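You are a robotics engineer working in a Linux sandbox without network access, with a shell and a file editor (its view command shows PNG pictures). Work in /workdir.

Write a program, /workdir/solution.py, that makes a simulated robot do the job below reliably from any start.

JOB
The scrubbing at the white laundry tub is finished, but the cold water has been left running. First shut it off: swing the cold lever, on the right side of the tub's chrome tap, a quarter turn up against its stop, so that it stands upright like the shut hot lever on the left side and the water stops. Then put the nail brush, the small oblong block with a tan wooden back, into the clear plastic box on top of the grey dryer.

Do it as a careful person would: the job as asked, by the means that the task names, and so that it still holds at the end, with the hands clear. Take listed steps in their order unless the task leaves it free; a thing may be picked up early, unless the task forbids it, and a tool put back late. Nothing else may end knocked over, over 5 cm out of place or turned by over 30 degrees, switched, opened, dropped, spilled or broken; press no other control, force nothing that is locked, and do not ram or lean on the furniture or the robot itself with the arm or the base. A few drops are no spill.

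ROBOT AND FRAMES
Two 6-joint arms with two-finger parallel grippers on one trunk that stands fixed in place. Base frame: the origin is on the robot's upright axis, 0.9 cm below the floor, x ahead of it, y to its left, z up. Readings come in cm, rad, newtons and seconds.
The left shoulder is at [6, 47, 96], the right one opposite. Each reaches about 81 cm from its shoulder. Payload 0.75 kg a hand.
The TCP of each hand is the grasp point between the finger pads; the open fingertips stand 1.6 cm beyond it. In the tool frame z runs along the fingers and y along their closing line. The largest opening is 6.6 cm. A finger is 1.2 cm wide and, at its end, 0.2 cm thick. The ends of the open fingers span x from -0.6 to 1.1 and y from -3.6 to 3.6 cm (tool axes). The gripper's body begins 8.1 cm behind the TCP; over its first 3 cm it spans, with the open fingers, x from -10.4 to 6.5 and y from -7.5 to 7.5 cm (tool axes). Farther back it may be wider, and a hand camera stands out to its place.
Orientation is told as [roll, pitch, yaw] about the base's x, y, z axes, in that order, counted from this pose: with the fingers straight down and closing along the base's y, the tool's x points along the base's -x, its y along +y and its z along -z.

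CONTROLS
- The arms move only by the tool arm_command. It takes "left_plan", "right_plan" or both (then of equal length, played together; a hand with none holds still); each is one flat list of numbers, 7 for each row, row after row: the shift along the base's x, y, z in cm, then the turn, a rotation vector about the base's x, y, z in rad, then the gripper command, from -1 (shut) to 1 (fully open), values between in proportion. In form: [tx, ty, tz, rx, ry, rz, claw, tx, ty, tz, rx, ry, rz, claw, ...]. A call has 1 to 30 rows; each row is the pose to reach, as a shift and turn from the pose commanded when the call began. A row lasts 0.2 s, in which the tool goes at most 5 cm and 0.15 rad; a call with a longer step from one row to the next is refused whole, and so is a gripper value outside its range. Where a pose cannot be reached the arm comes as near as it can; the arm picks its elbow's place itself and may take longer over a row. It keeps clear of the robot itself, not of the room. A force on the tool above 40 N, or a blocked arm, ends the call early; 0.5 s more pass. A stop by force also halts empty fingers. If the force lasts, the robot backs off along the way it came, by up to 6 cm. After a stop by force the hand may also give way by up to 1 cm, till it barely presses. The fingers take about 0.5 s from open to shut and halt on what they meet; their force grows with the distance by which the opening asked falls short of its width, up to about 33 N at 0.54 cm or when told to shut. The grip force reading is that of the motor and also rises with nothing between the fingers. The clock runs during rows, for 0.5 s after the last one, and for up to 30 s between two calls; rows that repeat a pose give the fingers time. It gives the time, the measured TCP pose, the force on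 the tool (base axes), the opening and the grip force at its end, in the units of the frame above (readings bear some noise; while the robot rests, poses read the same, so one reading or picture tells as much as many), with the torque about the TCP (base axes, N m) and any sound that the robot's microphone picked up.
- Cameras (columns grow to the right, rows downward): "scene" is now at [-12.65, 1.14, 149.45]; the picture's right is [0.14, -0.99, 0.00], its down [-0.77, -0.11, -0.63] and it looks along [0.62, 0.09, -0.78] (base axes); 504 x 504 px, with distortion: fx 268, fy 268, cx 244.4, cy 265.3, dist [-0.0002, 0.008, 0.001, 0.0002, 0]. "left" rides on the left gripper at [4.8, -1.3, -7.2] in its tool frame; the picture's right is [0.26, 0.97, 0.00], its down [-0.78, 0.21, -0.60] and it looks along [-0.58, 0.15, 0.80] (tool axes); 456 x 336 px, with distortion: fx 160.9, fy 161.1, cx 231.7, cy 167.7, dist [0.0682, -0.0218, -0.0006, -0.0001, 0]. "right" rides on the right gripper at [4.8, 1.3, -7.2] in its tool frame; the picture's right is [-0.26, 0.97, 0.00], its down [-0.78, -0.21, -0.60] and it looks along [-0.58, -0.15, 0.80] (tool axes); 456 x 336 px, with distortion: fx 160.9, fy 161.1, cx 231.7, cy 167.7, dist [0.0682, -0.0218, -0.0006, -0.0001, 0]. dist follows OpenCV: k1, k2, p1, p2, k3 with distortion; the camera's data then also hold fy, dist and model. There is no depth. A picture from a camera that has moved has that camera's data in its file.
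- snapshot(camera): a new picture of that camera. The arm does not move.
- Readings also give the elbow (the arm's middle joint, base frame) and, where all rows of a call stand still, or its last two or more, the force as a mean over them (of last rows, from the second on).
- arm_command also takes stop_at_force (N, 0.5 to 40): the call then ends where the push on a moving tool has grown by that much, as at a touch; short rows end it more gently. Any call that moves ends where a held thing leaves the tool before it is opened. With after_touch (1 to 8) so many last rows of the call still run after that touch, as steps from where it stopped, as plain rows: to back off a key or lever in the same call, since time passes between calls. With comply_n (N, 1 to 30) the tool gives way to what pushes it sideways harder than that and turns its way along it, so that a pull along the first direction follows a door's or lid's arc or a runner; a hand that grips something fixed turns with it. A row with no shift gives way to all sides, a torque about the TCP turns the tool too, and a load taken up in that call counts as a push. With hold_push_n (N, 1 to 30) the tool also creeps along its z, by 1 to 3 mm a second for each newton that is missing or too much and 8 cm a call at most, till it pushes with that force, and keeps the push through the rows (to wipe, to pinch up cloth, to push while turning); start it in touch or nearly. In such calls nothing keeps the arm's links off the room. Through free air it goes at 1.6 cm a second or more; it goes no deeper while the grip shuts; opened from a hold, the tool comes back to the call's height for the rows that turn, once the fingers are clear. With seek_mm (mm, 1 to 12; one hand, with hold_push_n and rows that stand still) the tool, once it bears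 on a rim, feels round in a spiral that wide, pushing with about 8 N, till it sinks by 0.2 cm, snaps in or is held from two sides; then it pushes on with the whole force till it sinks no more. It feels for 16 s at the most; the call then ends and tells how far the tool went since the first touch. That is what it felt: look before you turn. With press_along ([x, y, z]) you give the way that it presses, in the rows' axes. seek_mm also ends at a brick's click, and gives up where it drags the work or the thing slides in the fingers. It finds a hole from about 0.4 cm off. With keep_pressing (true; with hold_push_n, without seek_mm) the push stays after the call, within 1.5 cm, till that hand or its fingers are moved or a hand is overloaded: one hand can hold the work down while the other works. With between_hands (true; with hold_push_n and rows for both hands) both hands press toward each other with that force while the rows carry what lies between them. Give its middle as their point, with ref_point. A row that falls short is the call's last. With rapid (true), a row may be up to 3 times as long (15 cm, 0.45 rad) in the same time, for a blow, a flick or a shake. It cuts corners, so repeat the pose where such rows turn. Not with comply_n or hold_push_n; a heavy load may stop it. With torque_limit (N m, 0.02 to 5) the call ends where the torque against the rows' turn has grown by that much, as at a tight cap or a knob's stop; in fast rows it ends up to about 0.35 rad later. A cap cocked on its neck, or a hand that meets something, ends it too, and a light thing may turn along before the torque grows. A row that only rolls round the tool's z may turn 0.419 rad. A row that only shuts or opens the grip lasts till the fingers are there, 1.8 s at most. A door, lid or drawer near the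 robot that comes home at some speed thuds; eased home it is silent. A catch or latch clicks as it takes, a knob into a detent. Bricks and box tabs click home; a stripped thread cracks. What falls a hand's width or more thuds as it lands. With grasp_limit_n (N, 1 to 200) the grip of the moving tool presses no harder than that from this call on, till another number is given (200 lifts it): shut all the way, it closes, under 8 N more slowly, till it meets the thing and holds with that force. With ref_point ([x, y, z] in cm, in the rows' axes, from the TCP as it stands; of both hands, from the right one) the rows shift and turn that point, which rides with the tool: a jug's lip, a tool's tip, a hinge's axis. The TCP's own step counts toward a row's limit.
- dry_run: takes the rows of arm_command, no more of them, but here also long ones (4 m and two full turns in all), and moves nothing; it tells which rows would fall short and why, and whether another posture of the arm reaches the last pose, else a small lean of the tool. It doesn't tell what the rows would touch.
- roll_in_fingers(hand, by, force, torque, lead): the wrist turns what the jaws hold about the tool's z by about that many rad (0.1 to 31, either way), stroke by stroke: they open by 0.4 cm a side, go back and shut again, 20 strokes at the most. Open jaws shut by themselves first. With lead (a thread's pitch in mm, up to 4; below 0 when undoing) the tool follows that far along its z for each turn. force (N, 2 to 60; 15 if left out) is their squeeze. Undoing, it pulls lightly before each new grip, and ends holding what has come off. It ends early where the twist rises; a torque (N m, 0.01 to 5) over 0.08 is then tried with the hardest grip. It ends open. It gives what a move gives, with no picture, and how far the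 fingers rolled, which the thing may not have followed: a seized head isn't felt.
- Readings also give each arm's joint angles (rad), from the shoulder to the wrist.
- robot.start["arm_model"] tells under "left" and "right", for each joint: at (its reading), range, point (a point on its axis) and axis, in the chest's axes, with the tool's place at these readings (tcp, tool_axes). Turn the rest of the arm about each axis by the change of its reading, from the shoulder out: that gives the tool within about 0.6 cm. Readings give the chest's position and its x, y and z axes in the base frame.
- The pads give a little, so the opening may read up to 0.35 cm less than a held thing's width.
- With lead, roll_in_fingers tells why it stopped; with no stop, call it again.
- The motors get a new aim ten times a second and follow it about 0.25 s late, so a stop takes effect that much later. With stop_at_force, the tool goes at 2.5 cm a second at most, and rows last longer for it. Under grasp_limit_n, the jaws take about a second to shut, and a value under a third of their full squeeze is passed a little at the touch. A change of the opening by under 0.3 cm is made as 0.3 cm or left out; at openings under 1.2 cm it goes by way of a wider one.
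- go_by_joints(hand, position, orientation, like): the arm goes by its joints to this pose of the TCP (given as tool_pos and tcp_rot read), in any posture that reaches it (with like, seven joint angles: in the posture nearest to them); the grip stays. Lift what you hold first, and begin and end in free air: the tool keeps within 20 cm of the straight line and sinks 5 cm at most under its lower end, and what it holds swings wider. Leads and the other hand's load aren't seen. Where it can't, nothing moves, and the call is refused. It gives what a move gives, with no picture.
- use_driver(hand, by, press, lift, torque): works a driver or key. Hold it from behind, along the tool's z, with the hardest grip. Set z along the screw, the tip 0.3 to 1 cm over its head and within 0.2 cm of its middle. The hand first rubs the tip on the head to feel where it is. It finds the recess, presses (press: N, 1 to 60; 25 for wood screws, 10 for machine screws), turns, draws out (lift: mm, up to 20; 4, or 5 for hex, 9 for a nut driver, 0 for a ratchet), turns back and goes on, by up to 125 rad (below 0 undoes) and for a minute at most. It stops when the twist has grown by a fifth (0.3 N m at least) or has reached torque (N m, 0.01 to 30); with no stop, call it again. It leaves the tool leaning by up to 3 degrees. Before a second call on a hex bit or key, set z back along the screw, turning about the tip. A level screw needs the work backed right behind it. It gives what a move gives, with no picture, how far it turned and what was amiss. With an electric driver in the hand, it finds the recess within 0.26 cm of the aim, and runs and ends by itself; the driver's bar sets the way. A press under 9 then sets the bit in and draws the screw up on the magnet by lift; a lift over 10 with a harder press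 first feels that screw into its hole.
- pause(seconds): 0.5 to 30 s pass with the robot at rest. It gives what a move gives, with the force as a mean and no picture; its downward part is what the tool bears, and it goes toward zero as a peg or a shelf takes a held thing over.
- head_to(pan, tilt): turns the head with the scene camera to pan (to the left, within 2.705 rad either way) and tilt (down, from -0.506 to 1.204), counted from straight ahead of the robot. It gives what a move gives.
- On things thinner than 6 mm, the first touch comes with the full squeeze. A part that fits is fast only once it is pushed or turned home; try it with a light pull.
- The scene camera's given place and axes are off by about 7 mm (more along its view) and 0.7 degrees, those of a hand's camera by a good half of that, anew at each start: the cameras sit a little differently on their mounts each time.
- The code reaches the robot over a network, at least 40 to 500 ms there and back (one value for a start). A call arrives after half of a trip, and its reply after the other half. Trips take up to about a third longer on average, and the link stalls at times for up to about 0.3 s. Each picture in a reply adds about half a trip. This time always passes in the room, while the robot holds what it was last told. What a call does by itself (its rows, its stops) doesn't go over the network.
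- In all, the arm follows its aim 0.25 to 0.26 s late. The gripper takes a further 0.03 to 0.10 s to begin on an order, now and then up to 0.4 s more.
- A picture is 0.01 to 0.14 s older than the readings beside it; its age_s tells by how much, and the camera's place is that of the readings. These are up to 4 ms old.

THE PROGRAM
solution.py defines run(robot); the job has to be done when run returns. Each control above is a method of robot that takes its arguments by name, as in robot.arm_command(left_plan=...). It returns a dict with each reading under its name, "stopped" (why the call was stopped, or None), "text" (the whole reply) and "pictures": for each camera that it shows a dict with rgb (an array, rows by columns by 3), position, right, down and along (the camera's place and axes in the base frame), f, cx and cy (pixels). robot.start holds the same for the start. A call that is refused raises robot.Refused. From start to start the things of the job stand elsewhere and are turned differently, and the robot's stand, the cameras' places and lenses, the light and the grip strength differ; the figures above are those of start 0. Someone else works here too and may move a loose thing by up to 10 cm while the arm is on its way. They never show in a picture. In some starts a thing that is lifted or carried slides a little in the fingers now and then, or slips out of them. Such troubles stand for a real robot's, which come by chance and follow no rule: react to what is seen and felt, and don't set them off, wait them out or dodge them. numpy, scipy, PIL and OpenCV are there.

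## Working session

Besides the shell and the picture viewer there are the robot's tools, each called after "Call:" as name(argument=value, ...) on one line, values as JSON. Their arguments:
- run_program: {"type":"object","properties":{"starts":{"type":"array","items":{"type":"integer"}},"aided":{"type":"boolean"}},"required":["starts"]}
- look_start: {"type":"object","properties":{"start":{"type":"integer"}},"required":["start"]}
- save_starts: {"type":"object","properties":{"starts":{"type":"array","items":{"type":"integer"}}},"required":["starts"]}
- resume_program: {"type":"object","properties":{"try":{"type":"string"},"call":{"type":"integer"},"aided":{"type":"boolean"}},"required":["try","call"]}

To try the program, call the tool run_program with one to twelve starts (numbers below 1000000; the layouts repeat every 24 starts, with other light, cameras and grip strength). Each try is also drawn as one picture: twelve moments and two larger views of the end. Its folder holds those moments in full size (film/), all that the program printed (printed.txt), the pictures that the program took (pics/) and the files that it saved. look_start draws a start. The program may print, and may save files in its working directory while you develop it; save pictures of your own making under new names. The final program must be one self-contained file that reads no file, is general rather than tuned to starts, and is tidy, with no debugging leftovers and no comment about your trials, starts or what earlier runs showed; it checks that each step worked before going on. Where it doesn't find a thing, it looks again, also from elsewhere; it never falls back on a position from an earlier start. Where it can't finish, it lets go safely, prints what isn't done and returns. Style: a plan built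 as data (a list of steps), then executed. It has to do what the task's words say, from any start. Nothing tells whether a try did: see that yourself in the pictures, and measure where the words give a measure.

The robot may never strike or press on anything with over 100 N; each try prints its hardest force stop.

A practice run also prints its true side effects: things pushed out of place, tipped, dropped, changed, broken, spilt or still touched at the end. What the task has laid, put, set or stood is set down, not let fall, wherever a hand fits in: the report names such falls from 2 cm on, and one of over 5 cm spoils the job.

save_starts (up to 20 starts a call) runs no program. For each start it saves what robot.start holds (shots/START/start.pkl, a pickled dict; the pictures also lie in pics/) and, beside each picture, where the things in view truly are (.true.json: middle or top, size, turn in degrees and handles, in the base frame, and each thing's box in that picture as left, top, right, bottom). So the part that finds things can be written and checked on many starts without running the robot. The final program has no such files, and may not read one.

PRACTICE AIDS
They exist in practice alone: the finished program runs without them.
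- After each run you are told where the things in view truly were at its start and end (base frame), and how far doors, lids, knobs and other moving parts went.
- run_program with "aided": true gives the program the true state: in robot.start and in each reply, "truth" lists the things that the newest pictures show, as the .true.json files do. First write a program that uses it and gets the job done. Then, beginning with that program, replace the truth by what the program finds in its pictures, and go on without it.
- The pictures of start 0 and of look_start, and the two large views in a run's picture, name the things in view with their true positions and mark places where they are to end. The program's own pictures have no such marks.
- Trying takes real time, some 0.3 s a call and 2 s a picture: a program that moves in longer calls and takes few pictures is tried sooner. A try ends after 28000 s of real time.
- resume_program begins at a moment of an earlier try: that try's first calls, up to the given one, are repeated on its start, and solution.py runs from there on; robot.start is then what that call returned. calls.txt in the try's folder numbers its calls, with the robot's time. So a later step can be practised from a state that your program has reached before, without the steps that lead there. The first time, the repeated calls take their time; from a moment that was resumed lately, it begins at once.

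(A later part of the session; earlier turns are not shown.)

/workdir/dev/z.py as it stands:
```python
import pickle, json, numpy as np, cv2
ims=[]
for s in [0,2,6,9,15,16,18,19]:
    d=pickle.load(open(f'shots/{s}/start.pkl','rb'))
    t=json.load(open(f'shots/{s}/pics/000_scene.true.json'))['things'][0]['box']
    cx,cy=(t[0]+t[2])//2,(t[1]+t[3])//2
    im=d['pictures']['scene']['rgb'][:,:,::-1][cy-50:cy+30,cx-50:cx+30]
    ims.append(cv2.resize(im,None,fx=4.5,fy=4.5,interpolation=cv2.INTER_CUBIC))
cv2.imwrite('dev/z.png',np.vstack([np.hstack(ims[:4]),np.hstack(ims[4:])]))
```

View /workdir/dev/z.png

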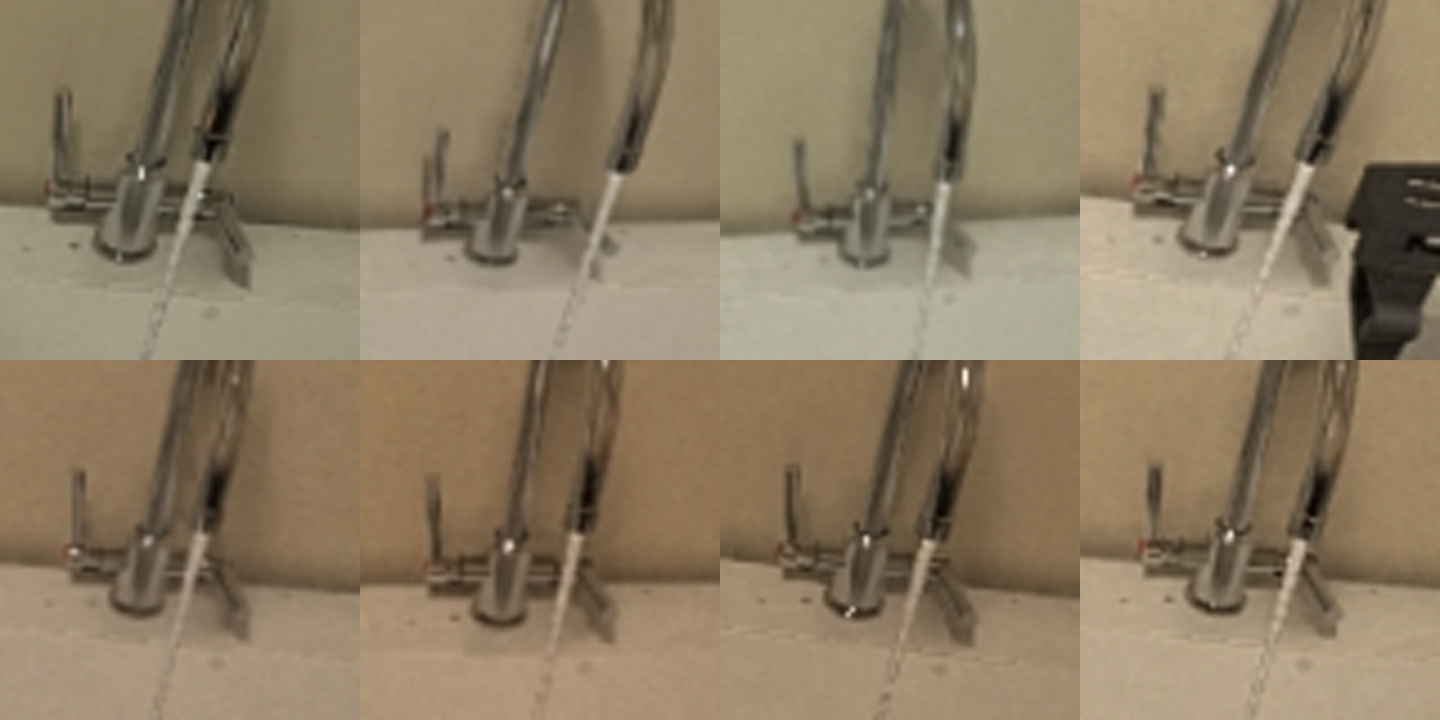

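Call:
look_start(start=8)

```text
clock: 0.0
left_tool_pos: [28.23, 6.85, 110.28]
left_tcp_rot: [0.012, 0.007, -0.002]
left_wrist_force: [-0.4, -1.2, 0.7]
left_torque: [0.01, 0.0, -0.01]
left_opening: 6.61
left_grasp_force: 0.0
left_joint angles: [1.065, 0.417, 0.0, 0.84, 0.002, 1.899, 1.063]
left_elbow: [14.5, 31.59, 120.99]
right_tool_pos: [28.34, -21.34, 113.11]
right_tcp_rot: [-0.009, 0.007, -0.002]
right_wrist_force: [-0.5, 0.2, 0.0]
right_torque: [-0.03, 0.05, 0.02]
right_opening: 6.61
right_grasp_force: 0.0
right_joint angles: [0.853, -0.028, 0.0, 1.367, 0.0, 1.817, 0.855]
right_elbow: [9.31, -43.2, 126.19]
chest position: [-0.01, -0.0, 96.0]
chest axes: [[1.0, -0.0003, 0.0], [0.0003, 1.0, 0.0], [0.0, 0.0, 1.0]]
head pan, tilt: [-0.033, 0.653]
pictures: runs/003_start8/pics/000_scene.png, runs/003_start8/pics/000_right.png, runs/003_start8/pics/000_left.png
```

```bash
cd /workdir; cat > solution.py <<'E'
import numpy as np, pickle, os, sys
from scipy.spatial.transform import Rotation as Rot
R0=np.diag([-1.,1,-1])
def Rm(rpy): return Rot.from_euler('xyz',rpy).as_matrix()@R0
LOG=[]
def run(robot):
    print(os.getcwd(), os.listdir('.'), os.path.exists('/workdir/dev/z.py'), [a for a in dir(robot) if a[0]!='_'])
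    st={'r':robot.start}
    def move(hand,p,rpy,g=1,step=4,**kw):
        r=st['r']
        d=np.array(p,float)-r[hand+'_tool_pos']
        w=Rot.from_matrix(Rm(rpy)@Rm(r[hand+'_tcp_rot']).T).as_rotvec()
        n=int(max(np.linalg.norm(d)/step,np.linalg.norm(w)/.13))+1
        rows=[]
        for i in range(1,n+1): rows+=[*(d*i/n),*(w*i/n),g]
        rows+=rows[-7:]
        rows=[float(x) for x in rows]
        print('dry',robot.dry_run(**{hand+'_plan':rows}).get('text'))
        r=robot.arm_command(**{hand+'_plan':rows},**kw)
        st['r']=r
        print(hand,p,rpy,'->',r[hand+'_tool_pos'],r[hand+'_tcp_rot'],r[hand+'_wrist_force'],r[hand+'_joint angles'],r['stopped'],list(r['pictures']),r['clock'])
        LOG.append(r)
        return r
    tap=[t for t in robot.start['truth'] if t['name']=='cold tap'][0]
    print(robot.start['truth'])
    h=np.array(tap['handles'][0])
    r=move('left',[30,50,112],[0,0,0])
    print(r['text']); print(r.keys())
    r=robot.head_to(pan=0.0,tilt=0.65); LOG.append(r); print(r['text'],list(r['pictures']))
    move('right',[40,-45,108],[0,-0.6,0.2])
    move('right',h+[-16,-7,10],[0,-0.75,0.3])
    move('right',h+[-8,-3,6],[0,-0.75,0.2])
    move('right',h+[-4,-1,3],[0,-0.85,0.15])
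    move('right',h+[-4,-8,5],[0,-0.85,0.5])
    r=robot.snapshot(camera='scene'); LOG.append(r); print(r['text'],r.keys())
    pickle.dump(LOG,open('log.pkl','wb'))
E
```

```text
(no output)
```

Call:
run_program(starts=[0], aided=true)

```text
start 0: the program ran to its end; ended at 12 s after 14 calls; force stops 0; side effects: none; picture: runs/004_start0/film.png
truly, at the start (base frame, cm): cold tap middle [74.3, -23.5, 92.1], turned to 85.0 degrees (shut 0.0, open 85.0); nail brush middle [29.1, 23.0, 87.6], turned -131.0 degrees; food tub middle [51.6, 33.0, 88.9], turned 123.0 degrees
truly, at the end (base frame, cm): cold tap middle [74.3, -23.5, 92.1], turned to 85.0 degrees (shut 0.0, open 85.0); nail brush middle [29.1, 23.0, 87.6], turned -131.0 degrees; food tub middle [51.6, 33.0, 88.9], turned 123.0 degrees; hot tap middle [76.5, -10.8, 94.0], turned to 0.0 degrees (shut 0.0, open 85.0); tap spout middle [68.6, -17.1, 113.9], turned to 0.0 degrees (shut 0.0, open 60.0); clothes peg middle [41.5, 47.4, 86.4], turned -91.0 degrees; tumble dryer program dial middle [21.5, 49.2, 78.6], turned to 0.0 degrees (shut 0.0, open 315.0); tumble dryer water tank middle [30.1, 67.4, 77.8], slid to 0.0 (shut 0.0, open 20.0); plug middle [76.5, 4.8, 88.3], turned -91.0 degrees; tumble dryer power button middle [22.1, 33.7, 77.0], slid to -0.0 (shut 0.0, open 0.2)
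truly, parts that move: cold tap turns from 0 (shut) to 85 (open) degrees: 85 at the start, 85 to 85 on the way, 85 at the end; tumble dryer program dial turns from 0 (shut) to 315 (open) degrees: 0 at the start, 0 to 0 on the way, 0 at the end; tumble dryer water tank slides from 0 (shut) to 200 (open) mm: 0 at the start, 0 to 0 on the way, 0 at the end; tap spout turns from 0 (shut) to 60 (open) degrees: 0 at the start, 0 to 0 on the way, 0 at the end; hot tap turns from 0 (shut) to 85 (open) degrees: 0 at the start, 0 to 0 on the way, 0 at the end; tumble dryer power button slides from 0 (shut) to 2 (open) mm: -0 at the start, -0 to -0 on the way, -0 at the end
0.805, -0.255, 0.0, 1.607, -0.003, 1.817, -0.803]
right_elbow: [4.7, -45.71, 126.51]
left joints allow a turn about the tool's z of: [2.793, -3.142]
chest position: [-0.01, -0.0, 96.0]
chest axes: [[1.0, 0.0, 0.0], [0.0, 1.0, 0.0], [0.0, 0.0, 1.0]]
head pan, tilt: [0.14, 0.888]
dict_keys(['stopped', 'text', 'clock', 'left_tool_pos', 'left_tcp_rot', 'left_wrist_force', 'left_torque', 'left_opening', 'left_grasp_force', 'left_joint angles', 'left_elbow', 'right_tool_pos', 'right_tcp_rot', 'right_wrist_force', 'right_torque', 'right_opening', 'right_grasp_force', 'right_joint angles', 'right_elbow', "left joints allow a turn about the tool's z of", 'chest position', 'chest axes', 'head pan, tilt', 'truth', 'pictures'])
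clock: 4.2
left_tool_pos: [30.04, 50.13, 112.22]
left_tcp_rot: [-0.018, 0.014, 0.0]
left_wrist_force: [-1.4, -2.3, -8.2]
left_torque: [0.13, -0.36, 0.06]
left_opening: 6.59
left_grasp_force: 0.1
left_joint angles: [-0.143, -0.354, 0.0, 1.724, 0.016, 1.789, -0.14]
left_elbow: [1.18, 46.31, 126.2]
right_tool_pos: [24.63, -66.4, 113.05]
right_tcp_rot: [0.019, 0.021, -0.002]
right_wrist_force: [0.2, 0.7, -1.5]
right_torque: [-0.22, -0.14, -0.01]
right_opening: 6.59
right_grasp_force: 0.1
right_joint angles: [-0.805, -0.255, 0.0, 1.607, -0.003, 1.817, -0.803]
right_elbow: [4.7, -45.71, 126.51]
chest position: [-0.01, -0.0, 96.0]
chest axes: [[1.0, 0.0, 0.0], [0.0, 1.0, 0.0], [0.0, 0.0, 1.0]]
head pan, tilt: [0.002, 0.649] []
dry every row is in reach
right [40, -45, 108] [0, -0.6, 0.2] -> [39.83, -45.09, 108.44] [-0.005, -0.604, 0.203] [1.7, -1.0, 8.1] [-0.01, -0.436, 0.0, 2.035, 0.14, 0.955, -0.258] None [] 6.4
dry every row is in reach
right [ 53.8 -31.3 102.5] [0, -0.75, 0.3] -> [53.49, -31.51, 101.55] [-0.009, -0.729, 0.297] [-12.6, -5.8, -1.3] [0.326, 0.07, 0.0, 1.808, -0.054, 0.536, 0.068] None [] 8.4
dry every row is in reach
right [ 61.8 -27.3  98.5] [0, -0.75, 0.2] -> [62.0, -27.33, 98.4] [0.007, -0.759, 0.197] [-17.6, -7.4, -3.9] [0.377, 0.393, 0.0, 1.466, -0.225, 0.543, 0.323] None [] 9.8
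dry every row is in reach
right [ 65.8 -25.3  95.5] [0, -0.85, 0.15] -> [65.67, -25.37, 95.35] [-0.01, -0.839, 0.154] [-16.8, -8.8, 1.0] [0.41, 0.546, 0.0, 1.36, -0.469, 0.459, 0.6] None [] 11.0
dry every row is in reach
right [ 65.8 -32.3  97.5] [0, -0.85, 0.5] -> [66.06, -31.78, 95.43] [0.026, -0.827, 0.481] [12.7, 3.2, -5.4] [0.166, 0.508, 0.0, 1.415, 0.569, 0.49, -0.733] None [] 12.4
taken dict_keys(['stopped', 'text', 'taken', 'truth', 'pictures'])
```

```bash
cd /workdir; ls -R runs/004_start0; head -c 1500 runs/004_start0/printed.txt; cat runs/004_start0/calls.txt | cut -c1-200
```

```text
runs/004_start0:
calls.txt
film
film.png
log.pkl
pics
printed.txt
solution.py

runs/004_start0/film:
00_0s.png
01_0s.png
02_6s.png
03_6s.png
04_6s.png
05_12s.png
06_12s.png
07_12s.png
08_12s.png
09_12s.png
10_12s.png
11_12s.png

runs/004_start0/pics:
000_left.json
000_left.png
000_right.json
000_right.png
000_scene.json
000_scene.png
016_scene.json
016_scene.png
/workdir/runs/004_start0 ['.link', 'solution.py', 'printed.txt', 'pics'] True ['Refused', 'start']
[{'name': 'cold tap', 'centre': [74.3, -23.5, 92.1], 'handles': [[69.8, -24.3, 92.5]], 'moves': 'turns', 'axis': [-0.02, -1.0, 0.0], 'pivot': [76.3, -21.3, 92.0], 'now': 85.0, 'shut_open': [0.0, 85.0]}, {'name': 'nail brush', 'centre': [29.1, 23.0, 87.6], 'size': [9.5, 3.6, 3.4], 'yaw': -131.0, 'tilt': 0, 'foot_top_z': [85.9, 89.3]}, {'name': 'food tub', 'centre': [51.6, 33.0, 88.9], 'size': [11.0, 15.0, 6.0], 'yaw': 123.0, 'tilt': 0, 'foot_top_z': [85.9, 91.9]}]
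dry every row is in reach
left [30, 50, 112] [0, 0, 0] -> [30.06, 50.08, 112.22] [-0.017, 0.012, 0.0] [-2.5, -1.8, -8.1] [-0.141, -0.354, 0.0, 1.724, 0.016, 1.789, -0.138] None [] 3.0
clock: 3.0
left_tool_pos: [30.06, 50.08, 112.22]
left_tcp_rot: [-0.017, 0.012, 0.0]
left_wrist_force: [-2.5, -1.8, -8.1]
left_torque: [0.17, -0.4, 0.08]
left_opening: 6.59
left_grasp_force: 0.1
left_joint angles: [-0.141, -0.354, 0.0, 1.724, 0.016, 1.789, -0.138]
left_elbow: [1.18, 46.31, 126.2]
right_tool_pos: [24.64, -66.4, 113.05]
right_tcp_rot: [0.019, 0.021, -0.002]
right_wrist_force: [-0.3, 0.0, -1.8]
right_torque: [-0.21, -0.1, 0.04]
right_opening: 6.59
right_grasp_force: 0.1
right_joint angles: [-0.805, -0.255, 0.0, 1.607, -0.003, 1.817, -0.803]
right_elbow: [4.7, -45.71, 126.51]
left joints allow a turn about the tool's z of: [2.793, -3.142]
chest position: [-0.01, -0.0, 96.0]
chest axes: [[1.0, 0.0, 0.0], [0.0, 1.0, 0.0], [0.0, 01 0.1 s dry_run
2 3.0 s arm_command
3 4.2 s head_to
4 4.2 s dry_run
5 6.4 s arm_command
6 6.4 s dry_run
7 8.4 s arm_command
8 8.4 s dry_run
9 9.8 s arm_command
10 9.8 s dry_run
11 11.0 s arm_command
12 11.0 s dry_run
13 12.4 s arm_command
14 12.4 s snapshot
```

View /workdir/runs/004_start0/film.png

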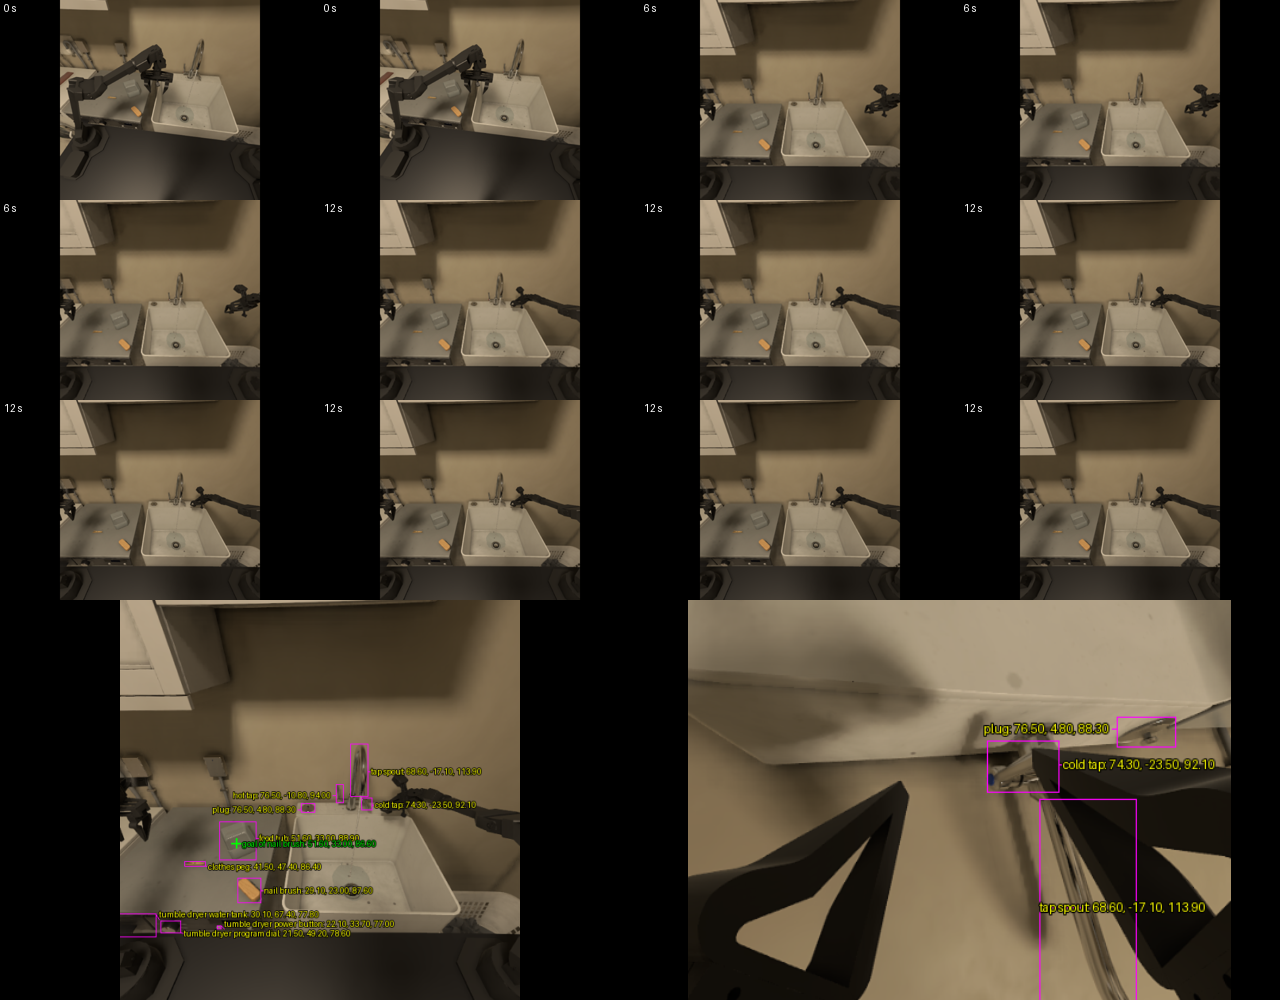

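```bash
cd /workdir; cat > dev/lib.py <<'E'
import numpy as np, pickle, os, sys, cv2
from scipy.spatial.transform import Rotation as Rot
np.set_printoptions(precision=2,suppress=True,linewidth=160)
R0=np.diag([-1.,1,-1])
def Rm(rpy): return Rot.from_euler('xyz',rpy).as_matrix()@R0
def rpy_of(R): return Rot.from_matrix(R@R0.T).as_euler('xyz')
def Rz(a): return Rot.from_euler('z',a).as_matrix()
class Cam:
    def __init__(s,p):
        s.rgb=p['rgb']; s.pos=np.array(p['position'],float)
        s.R=np.array([p['right'],p['down'],p['along']],float)
        s.K=np.array([[p['f'],0,p['cx']],[0,p.get('fy',p['f']),p['cy']],[0,0,1]]); s.dist=np.array(p.get('dist',np.zeros(5)),float)
    def proj(s,P):
        P=np.array(P,float); sh=P.shape[:-1]
        c=(P.reshape(-1,3)-s.pos)@s.R.T
        return cv2.projectPoints(c,np.zeros(3),np.zeros(3),s.K,s.dist)[0].reshape(*sh,2)
    def ray(s,uv):
        uv=np.array(uv,float); sh=uv.shape[:-1]
        n=cv2.undistortPointsIter(uv.reshape(-1,1,2),s.K,s.dist,None,None,(3,30,1e-6)).reshape(-1,2)
        d=np.c_[n,np.ones(len(n))]@s.R
        return (d/np.linalg.norm(d,axis=1,keepdims=True)).reshape(*sh,3)
    def atz(s,uv,z):
        d=s.ray(uv); return s.pos+d*((z-s.pos[2])/d[...,2:])
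class Dev:
    def __init__(s,robot):
        s.robot=robot; s.r=robot.start; s.log=[]; s.truth={}
        s.cmd={h:(np.array(s.r[h+'_tool_pos']),Rm(s.r[h+'_tcp_rot'])) for h in('left','right')}
        s.note(s.r)
    def note(s,r):
        for t in r.get('truth',[]) or []: s.truth[t['name']]=t
    def move(s,hand,p,R,g=1,step=4,fix=0,**kw):
        R=np.array(R,float)
        if R.ndim==1: R=Rm(R)
        p=np.array(p,float)
        cp,cR=s.cmd[hand]
        d=p-cp; w=Rot.from_matrix(R@cR.T).as_rotvec()
        n=int(max(np.linalg.norm(d)/step,np.linalg.norm(w)/.13))+1
        rows=[]
        for i in range(1,n+1): rows+=[*(d*i/n),*(w*i/n),g]
        rows+=rows[-7:]
        r=s.robot.arm_command(**{hand+'_plan':[float(x) for x in rows]},**kw)
        s.r=r; s.cmd[hand]=(p,R); s.note(r)
        print(hand,p,rpy_of(R),'err',np.array(r[hand+'_tool_pos'])-p,Rot.from_matrix(Rm(r[hand+'_tcp_rot'])@R.T).as_rotvec(),'F',r[hand+'_wrist_force'],'q',np.array(r[hand+'_joint angles']),'op',r[hand+'_opening'],r['stopped'],r['clock'])
        return r
    def snap(s,cam,tag=''):
        r=s.robot.snapshot(camera=cam); s.note(r)
        s.log.append(dict(cam=cam,tag=tag,pic=r['pictures'][cam],truth=dict(s.truth),r={k:v for k,v in s.r.items() if k!='pictures'}))
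        pickle.dump(s.log,open('log.pkl','wb'))
        return Cam(r['pictures'][cam])
E
cat > solution.py <<'E'
import sys; sys.path.insert(0,'/workdir/dev')
from lib import *
def run(robot):
    D=Dev(robot)
    h=np.array(D.truth['cold tap']['handles'][0])
    D.move('left',[25,60,112],[0,0,0])
    robot.head_to(pan=0.0,tilt=0.70)
    D.snap('scene')
    D.move('right',[40,-45,108],[0,-0.6,0.2])
    for off,R in [([-12,-8,12],[0,-0.3,0.3]),([-4,-6,9],[0,-0.5,0.3]),([-2,-10,6],[0,-0.6,0.7]),([-4,-1,4],[0,-0.7,0.15]),([0,0,0.7],[0,-0.9,0.15])]:
        D.move('right',h+off,R); D.snap('right')
    D.snap('scene')
    D.move('right',h+[-14,-14,10],[0,-1.2,0.2])
    D.move('right',h+[-14,-14,10],Rm([0,-1.2,0.2])@Rz(1.5))
    D.snap('right'); D.snap('scene')
    D.move('right',h+[-14,-14,10],Rm([0,-1.2,0.2]))
    D.move('right',h+[-14,-14,10],Rm([0,-1.2,0.2])@Rz(-1.5))
    D.snap('right'); D.snap('scene')
    D.move('right',[30,-25,112],[0,0,0.0])
    D.move('right',[25,-10,112],[0,0,1.57]); D.snap('scene')
E
cat > dev/mont.py <<'E'
import sys,pickle,cv2,numpy as np
run,cam,cols,sc=sys.argv[1],sys.argv[2],int(sys.argv[3]),float(sys.argv[4])
L=[l for l in pickle.load(open(f'runs/{run}/log.pkl','rb')) if l['cam']==cam]
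if len(sys.argv)>5: L=[L[int(i)] for i in sys.argv[5].split(',')]
ims=[cv2.resize((l['pic']['rgb'][:,:,::-1] if cam=='scene' else l['pic']['rgb'][::-1,::-1,::-1]),None,fx=sc,fy=sc,interpolation=cv2.INTER_CUBIC) for l in L]
while len(ims)%cols: ims.append(ims[0]*0)
cv2.imwrite('dev/z.png',np.vstack([np.hstack(ims[i:i+cols]) for i in range(0,len(ims),cols)]))
E
```

```text
(no output)
```

Call:
run_program(starts=[0], aided=true)

```text
start 0: the program ran to its end; ended at 30 s after 26 calls; force stops 0; side effects: none; picture: runs/005_start0/film.png
truly, at the start (base frame, cm): cold tap middle [74.3, -23.5, 92.1], turned to 85.0 degrees (shut 0.0, open 85.0); nail brush middle [29.1, 23.0, 87.6], turned -131.0 degrees; food tub middle [51.6, 33.0, 88.9], turned 123.0 degrees
truly, at the end (base frame, cm): cold tap middle [74.3, -23.5, 92.1], turned to 85.0 degrees (shut 0.0, open 85.0); nail brush middle [29.1, 23.0, 87.6], turned -131.0 degrees; food tub middle [51.6, 33.0, 88.9], turned 123.0 degrees; clothes peg middle [41.5, 47.4, 86.4], turned -91.0 degrees; tumble dryer program dial middle [21.5, 49.2, 78.6], turned to 0.0 degrees (shut 0.0, open 315.0); tumble dryer water tank middle [30.1, 67.4, 77.8], slid to 0.0 (shut 0.0, open 20.0); tap spout middle [68.6, -17.1, 113.9], turned to 0.0 degrees (shut 0.0, open 60.0)
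truly, parts that move: cold tap turns from 0 (shut) to 85 (open) degrees: 85 at the start, 85 to 85 on the way, 85 at the end; tumble dryer program dial turns from 0 (shut) to 315 (open) degrees: 0 at the start, 0 to 0 on the way, 0 at the end; tumble dryer water tank slides from 0 (shut) to 200 (open) mm: 0 at the start, 0 to 0 on the way, 0 at the end; tap spout turns from 0 (shut) to 60 (open) degrees: 0 at the start, 0 to 0 on the way, 0 at the end; hot tap turns from 0 (shut) to 85 (open) degrees: 0 at the start, 0 to 0 on the way, 0 at the end
left [ 25.  60. 112.] [0. 0. 0.] err [-0.21 -0.08  0.66] [-0.02  0.    0.  ] F [-7.2, -6.6, -7.0] q [-0.62 -0.4   0.    1.75  0.02  1.81 -0.62] op 6.59 None 3.6
right [ 40. -45. 108.] [ 0.  -0.6  0.2] err [-0.17 -0.09  0.37] [-0.   -0.   -0.01] F [3.2, -2.0, 7.6] q [-0.01 -0.44  0.    2.04  0.14  0.95 -0.25] op 6.59 None 7.0
right [ 57.8 -32.3 104.5] [-0.  -0.3  0.3] err [-0.18 -0.2  -0.44] [-0.01  0.01 -0.  ] F [-22.1, -6.8, -9.4] q [ 0.27  0.43  0.    1.06 -0.    1.36 -0.03] op 6.59 None 8.9
right [ 65.8 -30.3 101.5] [-0.  -0.5  0.3] err [-0.35 -0.03 -0.78] [-0.02  0.02 -0.  ] F [-26.0, -6.5, -5.8] q [ 0.27  0.64  0.    0.87  0.    1.15 -0.03] op 6.59 None 10.3
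right [ 67.8 -34.3  98.5] [ 0.  -0.6  0.7] err [-0.18  0.03 -0.5 ] [-0.01  0.   -0.01] F [-18.8, -1.9, -2.2] q [ 0.1   0.67  0.    0.94  0.36  1.05 -0.69] op 6.59 None 12.0
right [ 65.8 -25.3  96.5] [-0.   -0.7   0.15] err [-0.09 -0.06 -2.18] [-0.02  0.03 -0.01] F [17.4, 6.3, 1.4] q [ 0.4   0.62  0.    1.18 -0.27  0.71  0.41] op 6.59 None 13.8
right [ 69.8 -24.3  93.2] [ 0.   -0.9   0.15] err [-0.12 -0.16 -0.36] [-0.01  0.   -0.01] F [3.5, 1.7, 6.4] q [ 0.4   0.71  0.    1.19 -0.54  0.42  0.66] op 6.59 None 15.0
right [ 55.8 -38.3 102.5] [-0.  -1.2  0.2] err [ 1.02  1.11 -2.11] [-0.02  0.05 -0.02] F [15.6, 4.2, -1.2] q [ 0.2   0.09  0.    2.07 -3.04  0.16  3.04] op 6.59 None 17.1
right [ 55.8 -38.3 102.5] [ 1.2  -0.07 -1.35] err [ 0.92  1.09 -2.14] [-1.37 -0.22  0.57] F [15.9, 4.5, -1.2] q [ 0.2   0.09  0.    2.07 -3.04  0.16  3.04] op 6.59 None 17.9
right [ 55.8 -38.3 102.5] [-0.  -1.2  0.2] err [ 0.84  1.11 -1.94] [-1.37 -0.25  0.54] F [13.1, 1.9, -1.7] q [ 0.2   0.09  0.    2.09 -3.07  0.22  1.58] op 6.59 None 21.2
right [ 55.8 -38.3 102.5] [-1.2  -0.07  1.75] err [ 0.83  1.24 -1.92] [-0.29 -0.04  0.1 ] F [14.8, 3.8, -3.5] q [ 0.2   0.09  0.    2.09 -3.08  0.22  1.27] op 6.59 None 22.4
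right [ 30. -25. 112.] [0. 0. 0.] err [ 0.73  1.04 -0.55] [-0.03  0.03  0.32] F [-9.1, -9.6, -11.1] q [ 0.75 -0.03  0.    1.43 -0.01  1.79  0.44] op 6.59 None 26.8
right [ 25. -10. 112.] [0.   0.   1.57] err [ 0.68  1.1  -0.59] [-0.03 -0.01  0.3 ] F [-9.5, -19.2, -13.3] q [ 1.11  0.3   0.    0.99 -0.03  1.87 -0.78] op 6.59 None 30.1
```

```bash
cd /workdir; python3 dev/mont.py 005_start0 right 2 1.6 0,1,2,3,4,5; cp dev/z.png dev/z2.png;  python3 dev/mont.py 005_start0 scene 2 1.5 1,4
```

```text
(no output)
```

View /workdir/dev/z2.png

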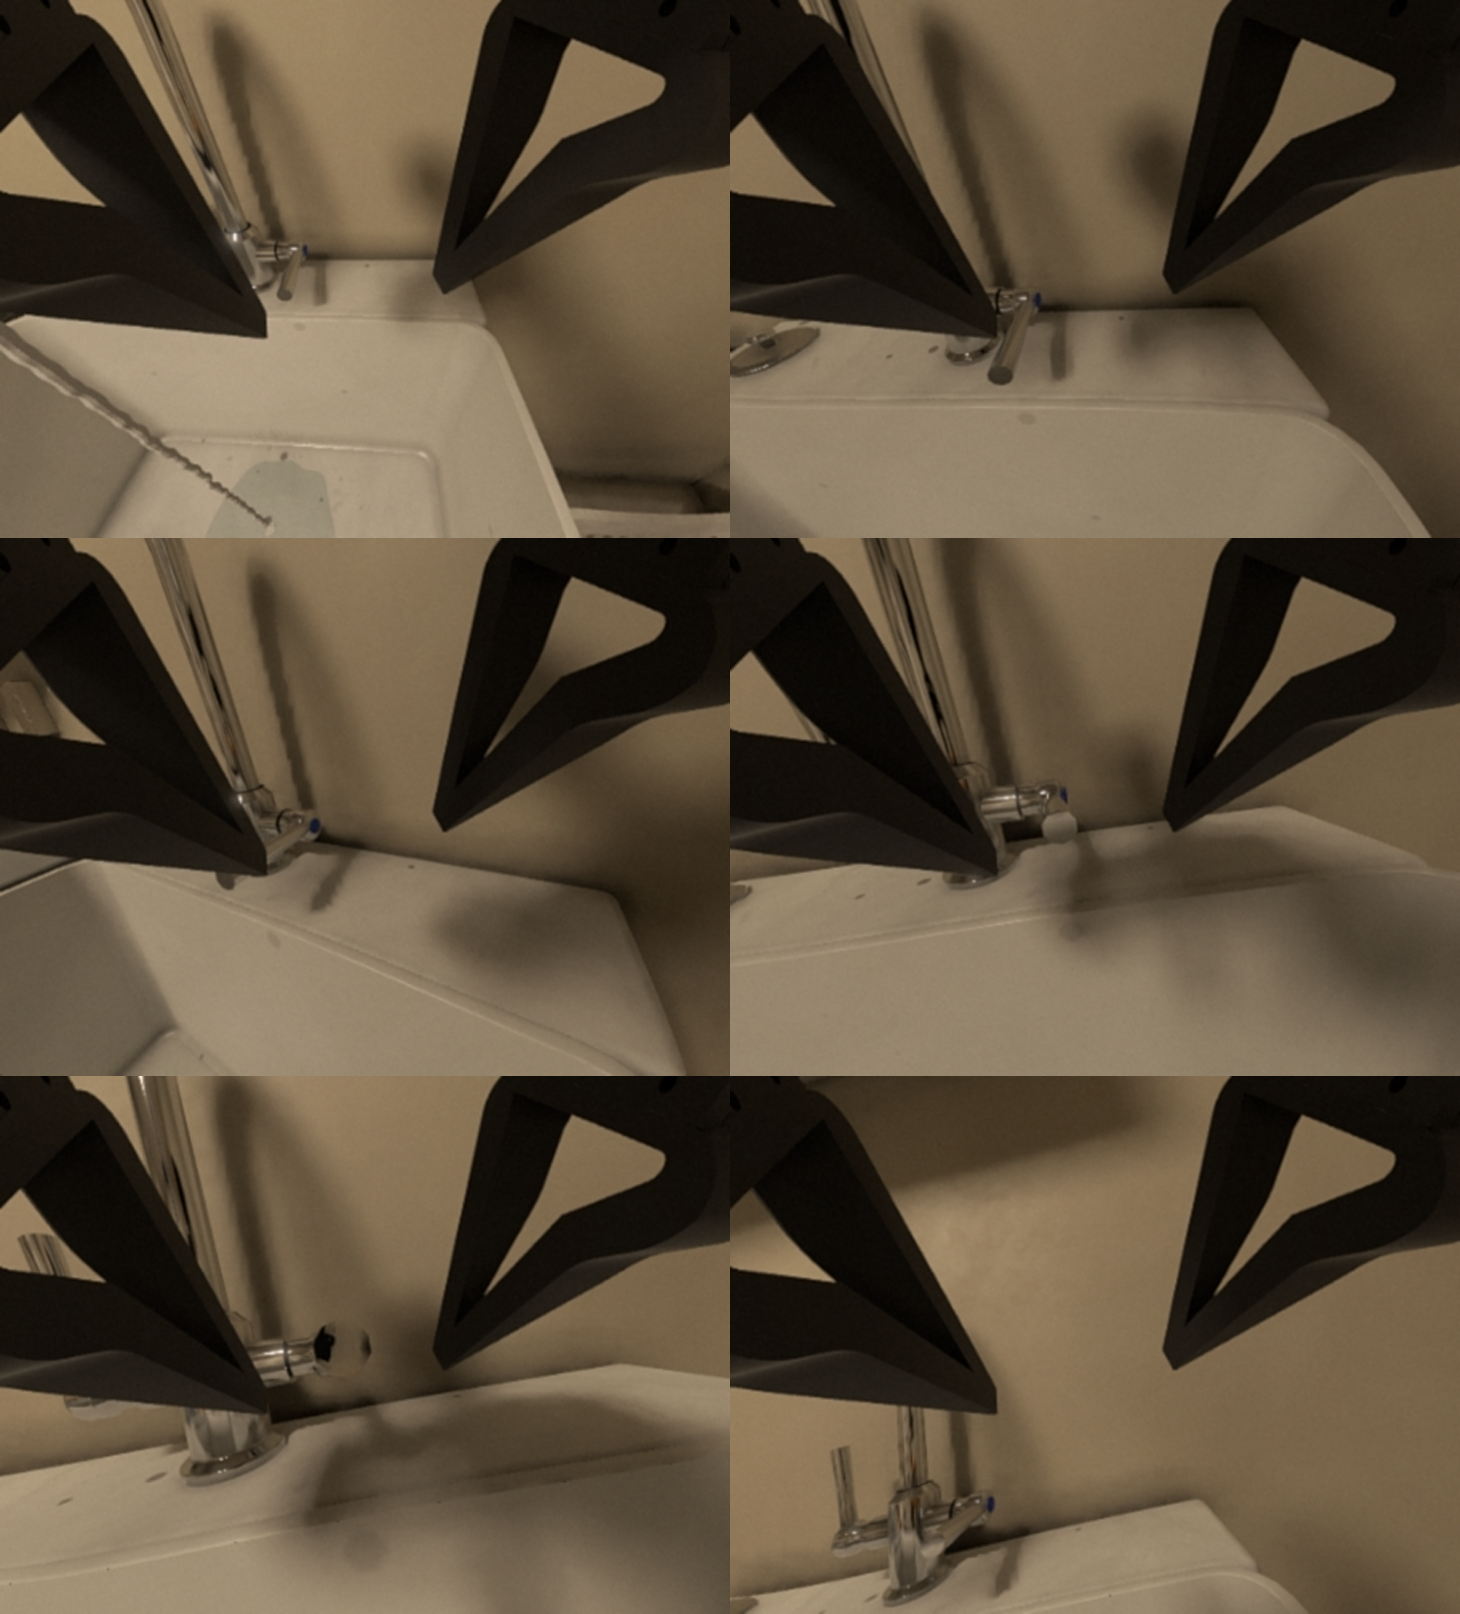

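View /workdir/dev/z.png

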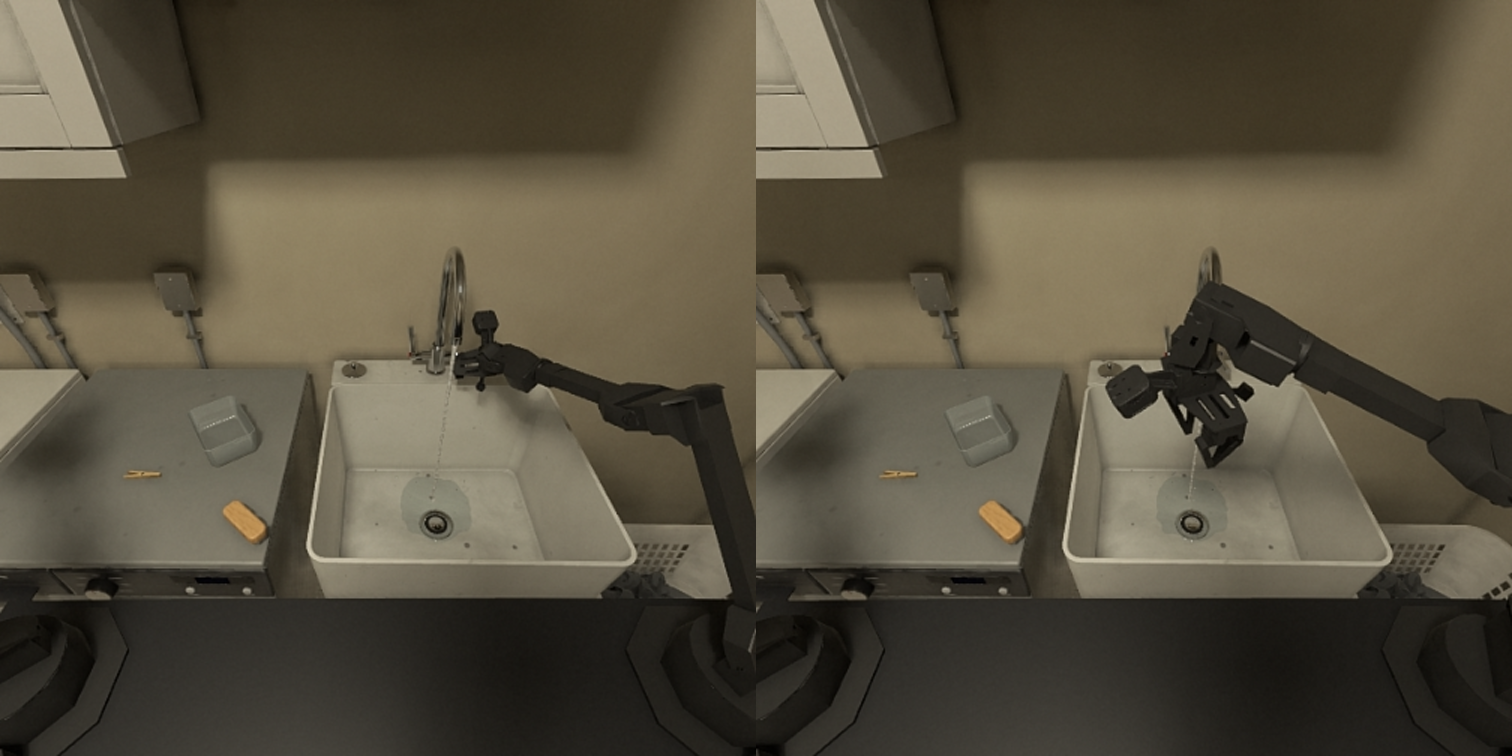

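```bash
cd /workdir; cat >> dev/lib.py <<'E'

L1,L2,L3,OFF=30.58,30.0,19.97,0.196
def Ry(a): return Rot.from_euler('y',a).as_matrix()
def Rx(a): return Rot.from_euler('x',a).as_matrix()
def SH(hand): return np.array([6,47 if hand=='left' else -47,96.])
def ik(hand,p,R):
    "own convention: yaw, shoulder, elbow, forearm roll, wrist bend, tool roll"
    w=np.array(p)-L3*R[:,2]-SH(hand); d=np.linalg.norm(w)
    if d>=L1+L2: return None
    q1=np.arctan2(w[1],w[0])
    bend=np.arccos((d*d-L1*L1-L2*L2)/(2*L1*L2))
    up=np.arctan2(np.hypot(w[0],w[1]),w[2])-np.arctan2(L2*np.sin(bend),L1+L2*np.cos(bend))
    M=(Rz(q1)@Ry(up+bend)).T@R
    return np.array([q1,up-OFF,bend+OFF,np.arctan2(M[1,2],M[0,2]),np.arccos(M[2,2]),np.arctan2(M[2,1],-M[2,0])])
def fk(hand,q):
    A=Rz(q[0])@Ry(q[1]+OFF); B=Rz(q[0])@Ry(q[1]+q[2]); R=B@Rz(q[3])@Ry(q[4])@Rz(q[5])
    return SH(hand)+L1*A[:,2]+L2*B[:,2]+L3*R[:,2],R
E
cat > dev/t.py <<'E'
import sys; sys.path.insert(0,'dev')
from lib import *
np.set_printoptions(precision=3)
for l in pickle.load(open('runs/005_start0/log.pkl','rb'))[:6]:
    r=l['r']
    for h in ('left','right'):
        print(h,ik(h,r[h+'_tool_pos'],Rm(r[h+'_tcp_rot'])),r[h+'_joint angles'])
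E
python3 dev/t.py | sed -n '1,2p;4p;8p;12p'
cat > solution.py <<'E'
import sys; sys.path.insert(0,'/workdir/dev')
from lib import *
import io,contextlib
def run(robot):
    D=Dev(robot); rng=np.random.default_rng(0); out=[]
    def mv(hand,p,R,**k):
        with contextlib.redirect_stdout(io.StringIO()): r=D.move(hand,p,R,**k)
        out.append((hand,D.cmd[hand],{k:v for k,v in r.items() if k not in('truth','pictures')}))
        if r['stopped']: print(r['text'])
    for hand,p,o in (('left',[30,45,112],[0,0,0]),('right',[40,-45,108],[0,-.6,.1])):
        r=robot.go_by_joints(hand=hand,position=p,orientation=o); D.cmd[hand]=(np.array(p,float),Rm(o))
        out.append((hand,D.cmd[hand],r))
    print(r['text'][-300:])
    p=np.array([40,30,102.])
    for d in [(0,0,0),(0,0,-2),(0,0,-1),(0,0,-.5),(0,0,.5),(0,0,.5),(0,0,.5),(0,0,.5),(0,0,2),(0,0,-.5),(0,0,-.5),(0,0,-.5),(0,0,-3),(0,.5,0),(0,.5,0),(0,.5,0),(0,2,0),(0,-.5,0),(0,-.5,0),(0,-2,0),(-.5,0,0),(-.5,0,0),(-.5,0,0),(-2,0,0)]:
        p=p+d; mv('left',p,[0,0,0])
    p=np.array([66,-42,100.])
    for d in [(0,0,0),(0,0,-2),(0,0,-1),(0,0,-.5),(0,0,.5),(0,0,.5),(0,0,.5),(0,0,.5),(0,0,.5),(0,0,.5),(0,0,2),(0,0,-.5),(0,0,-.5),(0,0,-.5),(0,0,-3),(0,-.5,0),(0,-.5,0),(0,-2,0)]:
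        p=p+d; mv('right',p,[0,-.75,.1])
    p=np.array([62,23,101.])
    for d in [(0,0,0),(2,0,0),(1,0,0),(1,0,0),(1,0,0),(.5,0,0),(.5,0,0),(0,0,-3),(0,0,3),(-3,0,0),(-10,0,0)]:
        p=p+d; mv('left',p,[0,-.6,-.37],step=1.5)
    pickle.dump(out,open('mv.pkl','wb'))
E
```

```text
left [ 0.618 -0.399  1.746 -0.019  1.809  0.614] [-0.618, -0.398, 0.0, 1.745, 0.017, 1.81, -0.616]
right [-0.804 -0.256  1.609 -0.002  1.817 -0.802] [-0.805, -0.255, 0.0, 1.607, -0.003, 1.817, -0.803]
right [ 0.274  0.433  1.056 -0.001  1.362 -0.026] [0.274, 0.433, 0.0, 1.056, -0.002, 1.363, -0.026]
right [ 0.105  0.672  0.94   0.365  1.047 -0.695] [0.105, 0.674, 0.0, 0.935, 0.363, 1.051, -0.695]
right [ 0.402  0.706  1.191 -0.539  0.422  0.663] [0.403, 0.707, 0.0, 1.192, -0.541, 0.421, 0.663]
```

Call:
run_program(starts=[0,1], aided=true)

```text
start 0: the program ran to its end; ended at 62 s after 55 calls; force stops 0; side effects: none; picture: runs/006_start0/film.png
truly, at the start (base frame, cm): cold tap middle [74.3, -23.5, 92.1], turned to 85.0 degrees (shut 0.0, open 85.0); nail brush middle [29.1, 23.0, 87.6], turned -131.0 degrees; food tub middle [51.6, 33.0, 88.9], turned 123.0 degrees
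truly, at the end (base frame, cm): cold tap middle [74.3, -23.5, 92.1], turned to 85.0 degrees (shut 0.0, open 85.0); nail brush middle [29.1, 23.0, 87.6], turned -131.0 degrees; food tub middle [53.6, 38.5, 88.9], turned 124.0 degrees; clothes peg middle [41.5, 47.4, 86.4], turned -91.0 degrees; plug middle [76.5, 4.8, 88.3], turned -91.0 degrees; tap spout middle [68.6, -17.1, 113.9], turned to 0.0 degrees (shut 0.0, open 60.0); hot tap middle [76.5, -10.8, 94.0], turned to 0.0 degrees (shut 0.0, open 85.0)
truly, parts that move: cold tap turns from 0 (shut) to 85 (open) degrees: 85 at the start, 85 to 85 on the way, 85 at the end; tumble dryer program dial turns from 0 (shut) to 315 (open) degrees: 0 at the start, 0 to 0 on the way, 0 at the end; tumble dryer water tank slides from 0 (shut) to 200 (open) mm: 0 at the start, 0 to 0 on the way, 0 at the end; tap spout turns from 0 (shut) to 60 (open) degrees: 0 at the start, 0 to 0 on the way, 0 at the end; hot tap turns from 0 (shut) to 85 (open) degrees: 0 at the start, 0 to 0 on the way, 0 at the end
: [-0.15, 0.43, 0.07]
right_opening: 6.59
right_grasp_force: 0.0
right_joint angles: [0.033, -0.407, 0.0, 2.042, 0.042, 0.942, -0.079]
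right_elbow: [-0.4, -47.18, 125.91]
chest position: [-0.01, -0.0, 96.0]
chest axes: [[1.0, 0.0, 0.0], [0.0, 1.0, 0.0], [0.0, 0.0, 1.0]]
head pan, tilt: [0.14, 0.888]

start 1: the program ran to its end; ended at 67 s after 55 calls; force stops 0; side effects: none; picture: runs/006_start1/film.png
truly, at the start (base frame, cm): cold tap middle [75.2, -32.0, 90.5], turned to 85.0 degrees (shut 0.0, open 85.0); nail brush middle [50.5, 22.6, 85.9], turned 113.0 degrees; food tub middle [74.8, 20.2, 87.2], turned -136.0 degrees
truly, at the end (base frame, cm): cold tap middle [75.2, -32.0, 90.5], turned to 85.0 degrees (shut 0.0, open 85.0); nail brush middle [50.5, 22.6, 85.9], turned 113.0 degrees; food tub middle [74.8, 20.2, 87.2], turned -136.0 degrees; clothes peg middle [64.9, 35.6, 84.7], turned -95.0 degrees; tap spout middle [70.1, -25.2, 112.3], turned to 0.0 degrees (shut 0.0, open 60.0); hot tap middle [78.5, -19.5, 92.3], turned to 0.0 degrees (shut 0.0, open 85.0); plug middle [79.6, -3.9, 86.6], turned -95.0 degrees; tumble dryer program dial middle [28.3, 44.5, 76.9], turned to 0.0 degrees (shut 0.0, open 315.0)
truly, parts that move: cold tap turns from 0 (shut) to 85 (open) degrees: 85 at the start, 85 to 85 on the way, 85 at the end; tumble dryer program dial turns from 0 (shut) to 315 (open) degrees: 0 at the start, 0 to 0 on the way, 0 at the end; tumble dryer water tank slides from 0 (shut) to 200 (open) mm: 0 at the start, 0 to 0 on the way, 0 at the end; tap spout turns from 0 (shut) to 60 (open) degrees: 0 at the start, 0 to 0 on the way, 0 at the end; hot tap turns from 0 (shut) to 85 (open) degrees: 0 at the start, 0 to 0 on the way, 0 at the end
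e: [-0.19, 0.34, 0.06]
right_opening: 6.61
right_grasp_force: 0.1
right_joint angles: [0.033, -0.41, 0.0, 2.044, 0.042, 0.937, -0.086]
right_elbow: [-0.51, -47.2, 125.9]
chest position: [0.01, -0.0, 96.01]
chest axes: [[1.0, 0.0, 0.0], [0.0, 1.0, 0.0], [0.0, 0.0, 1.0]]
head pan, tilt: [0.141, 0.552]
```

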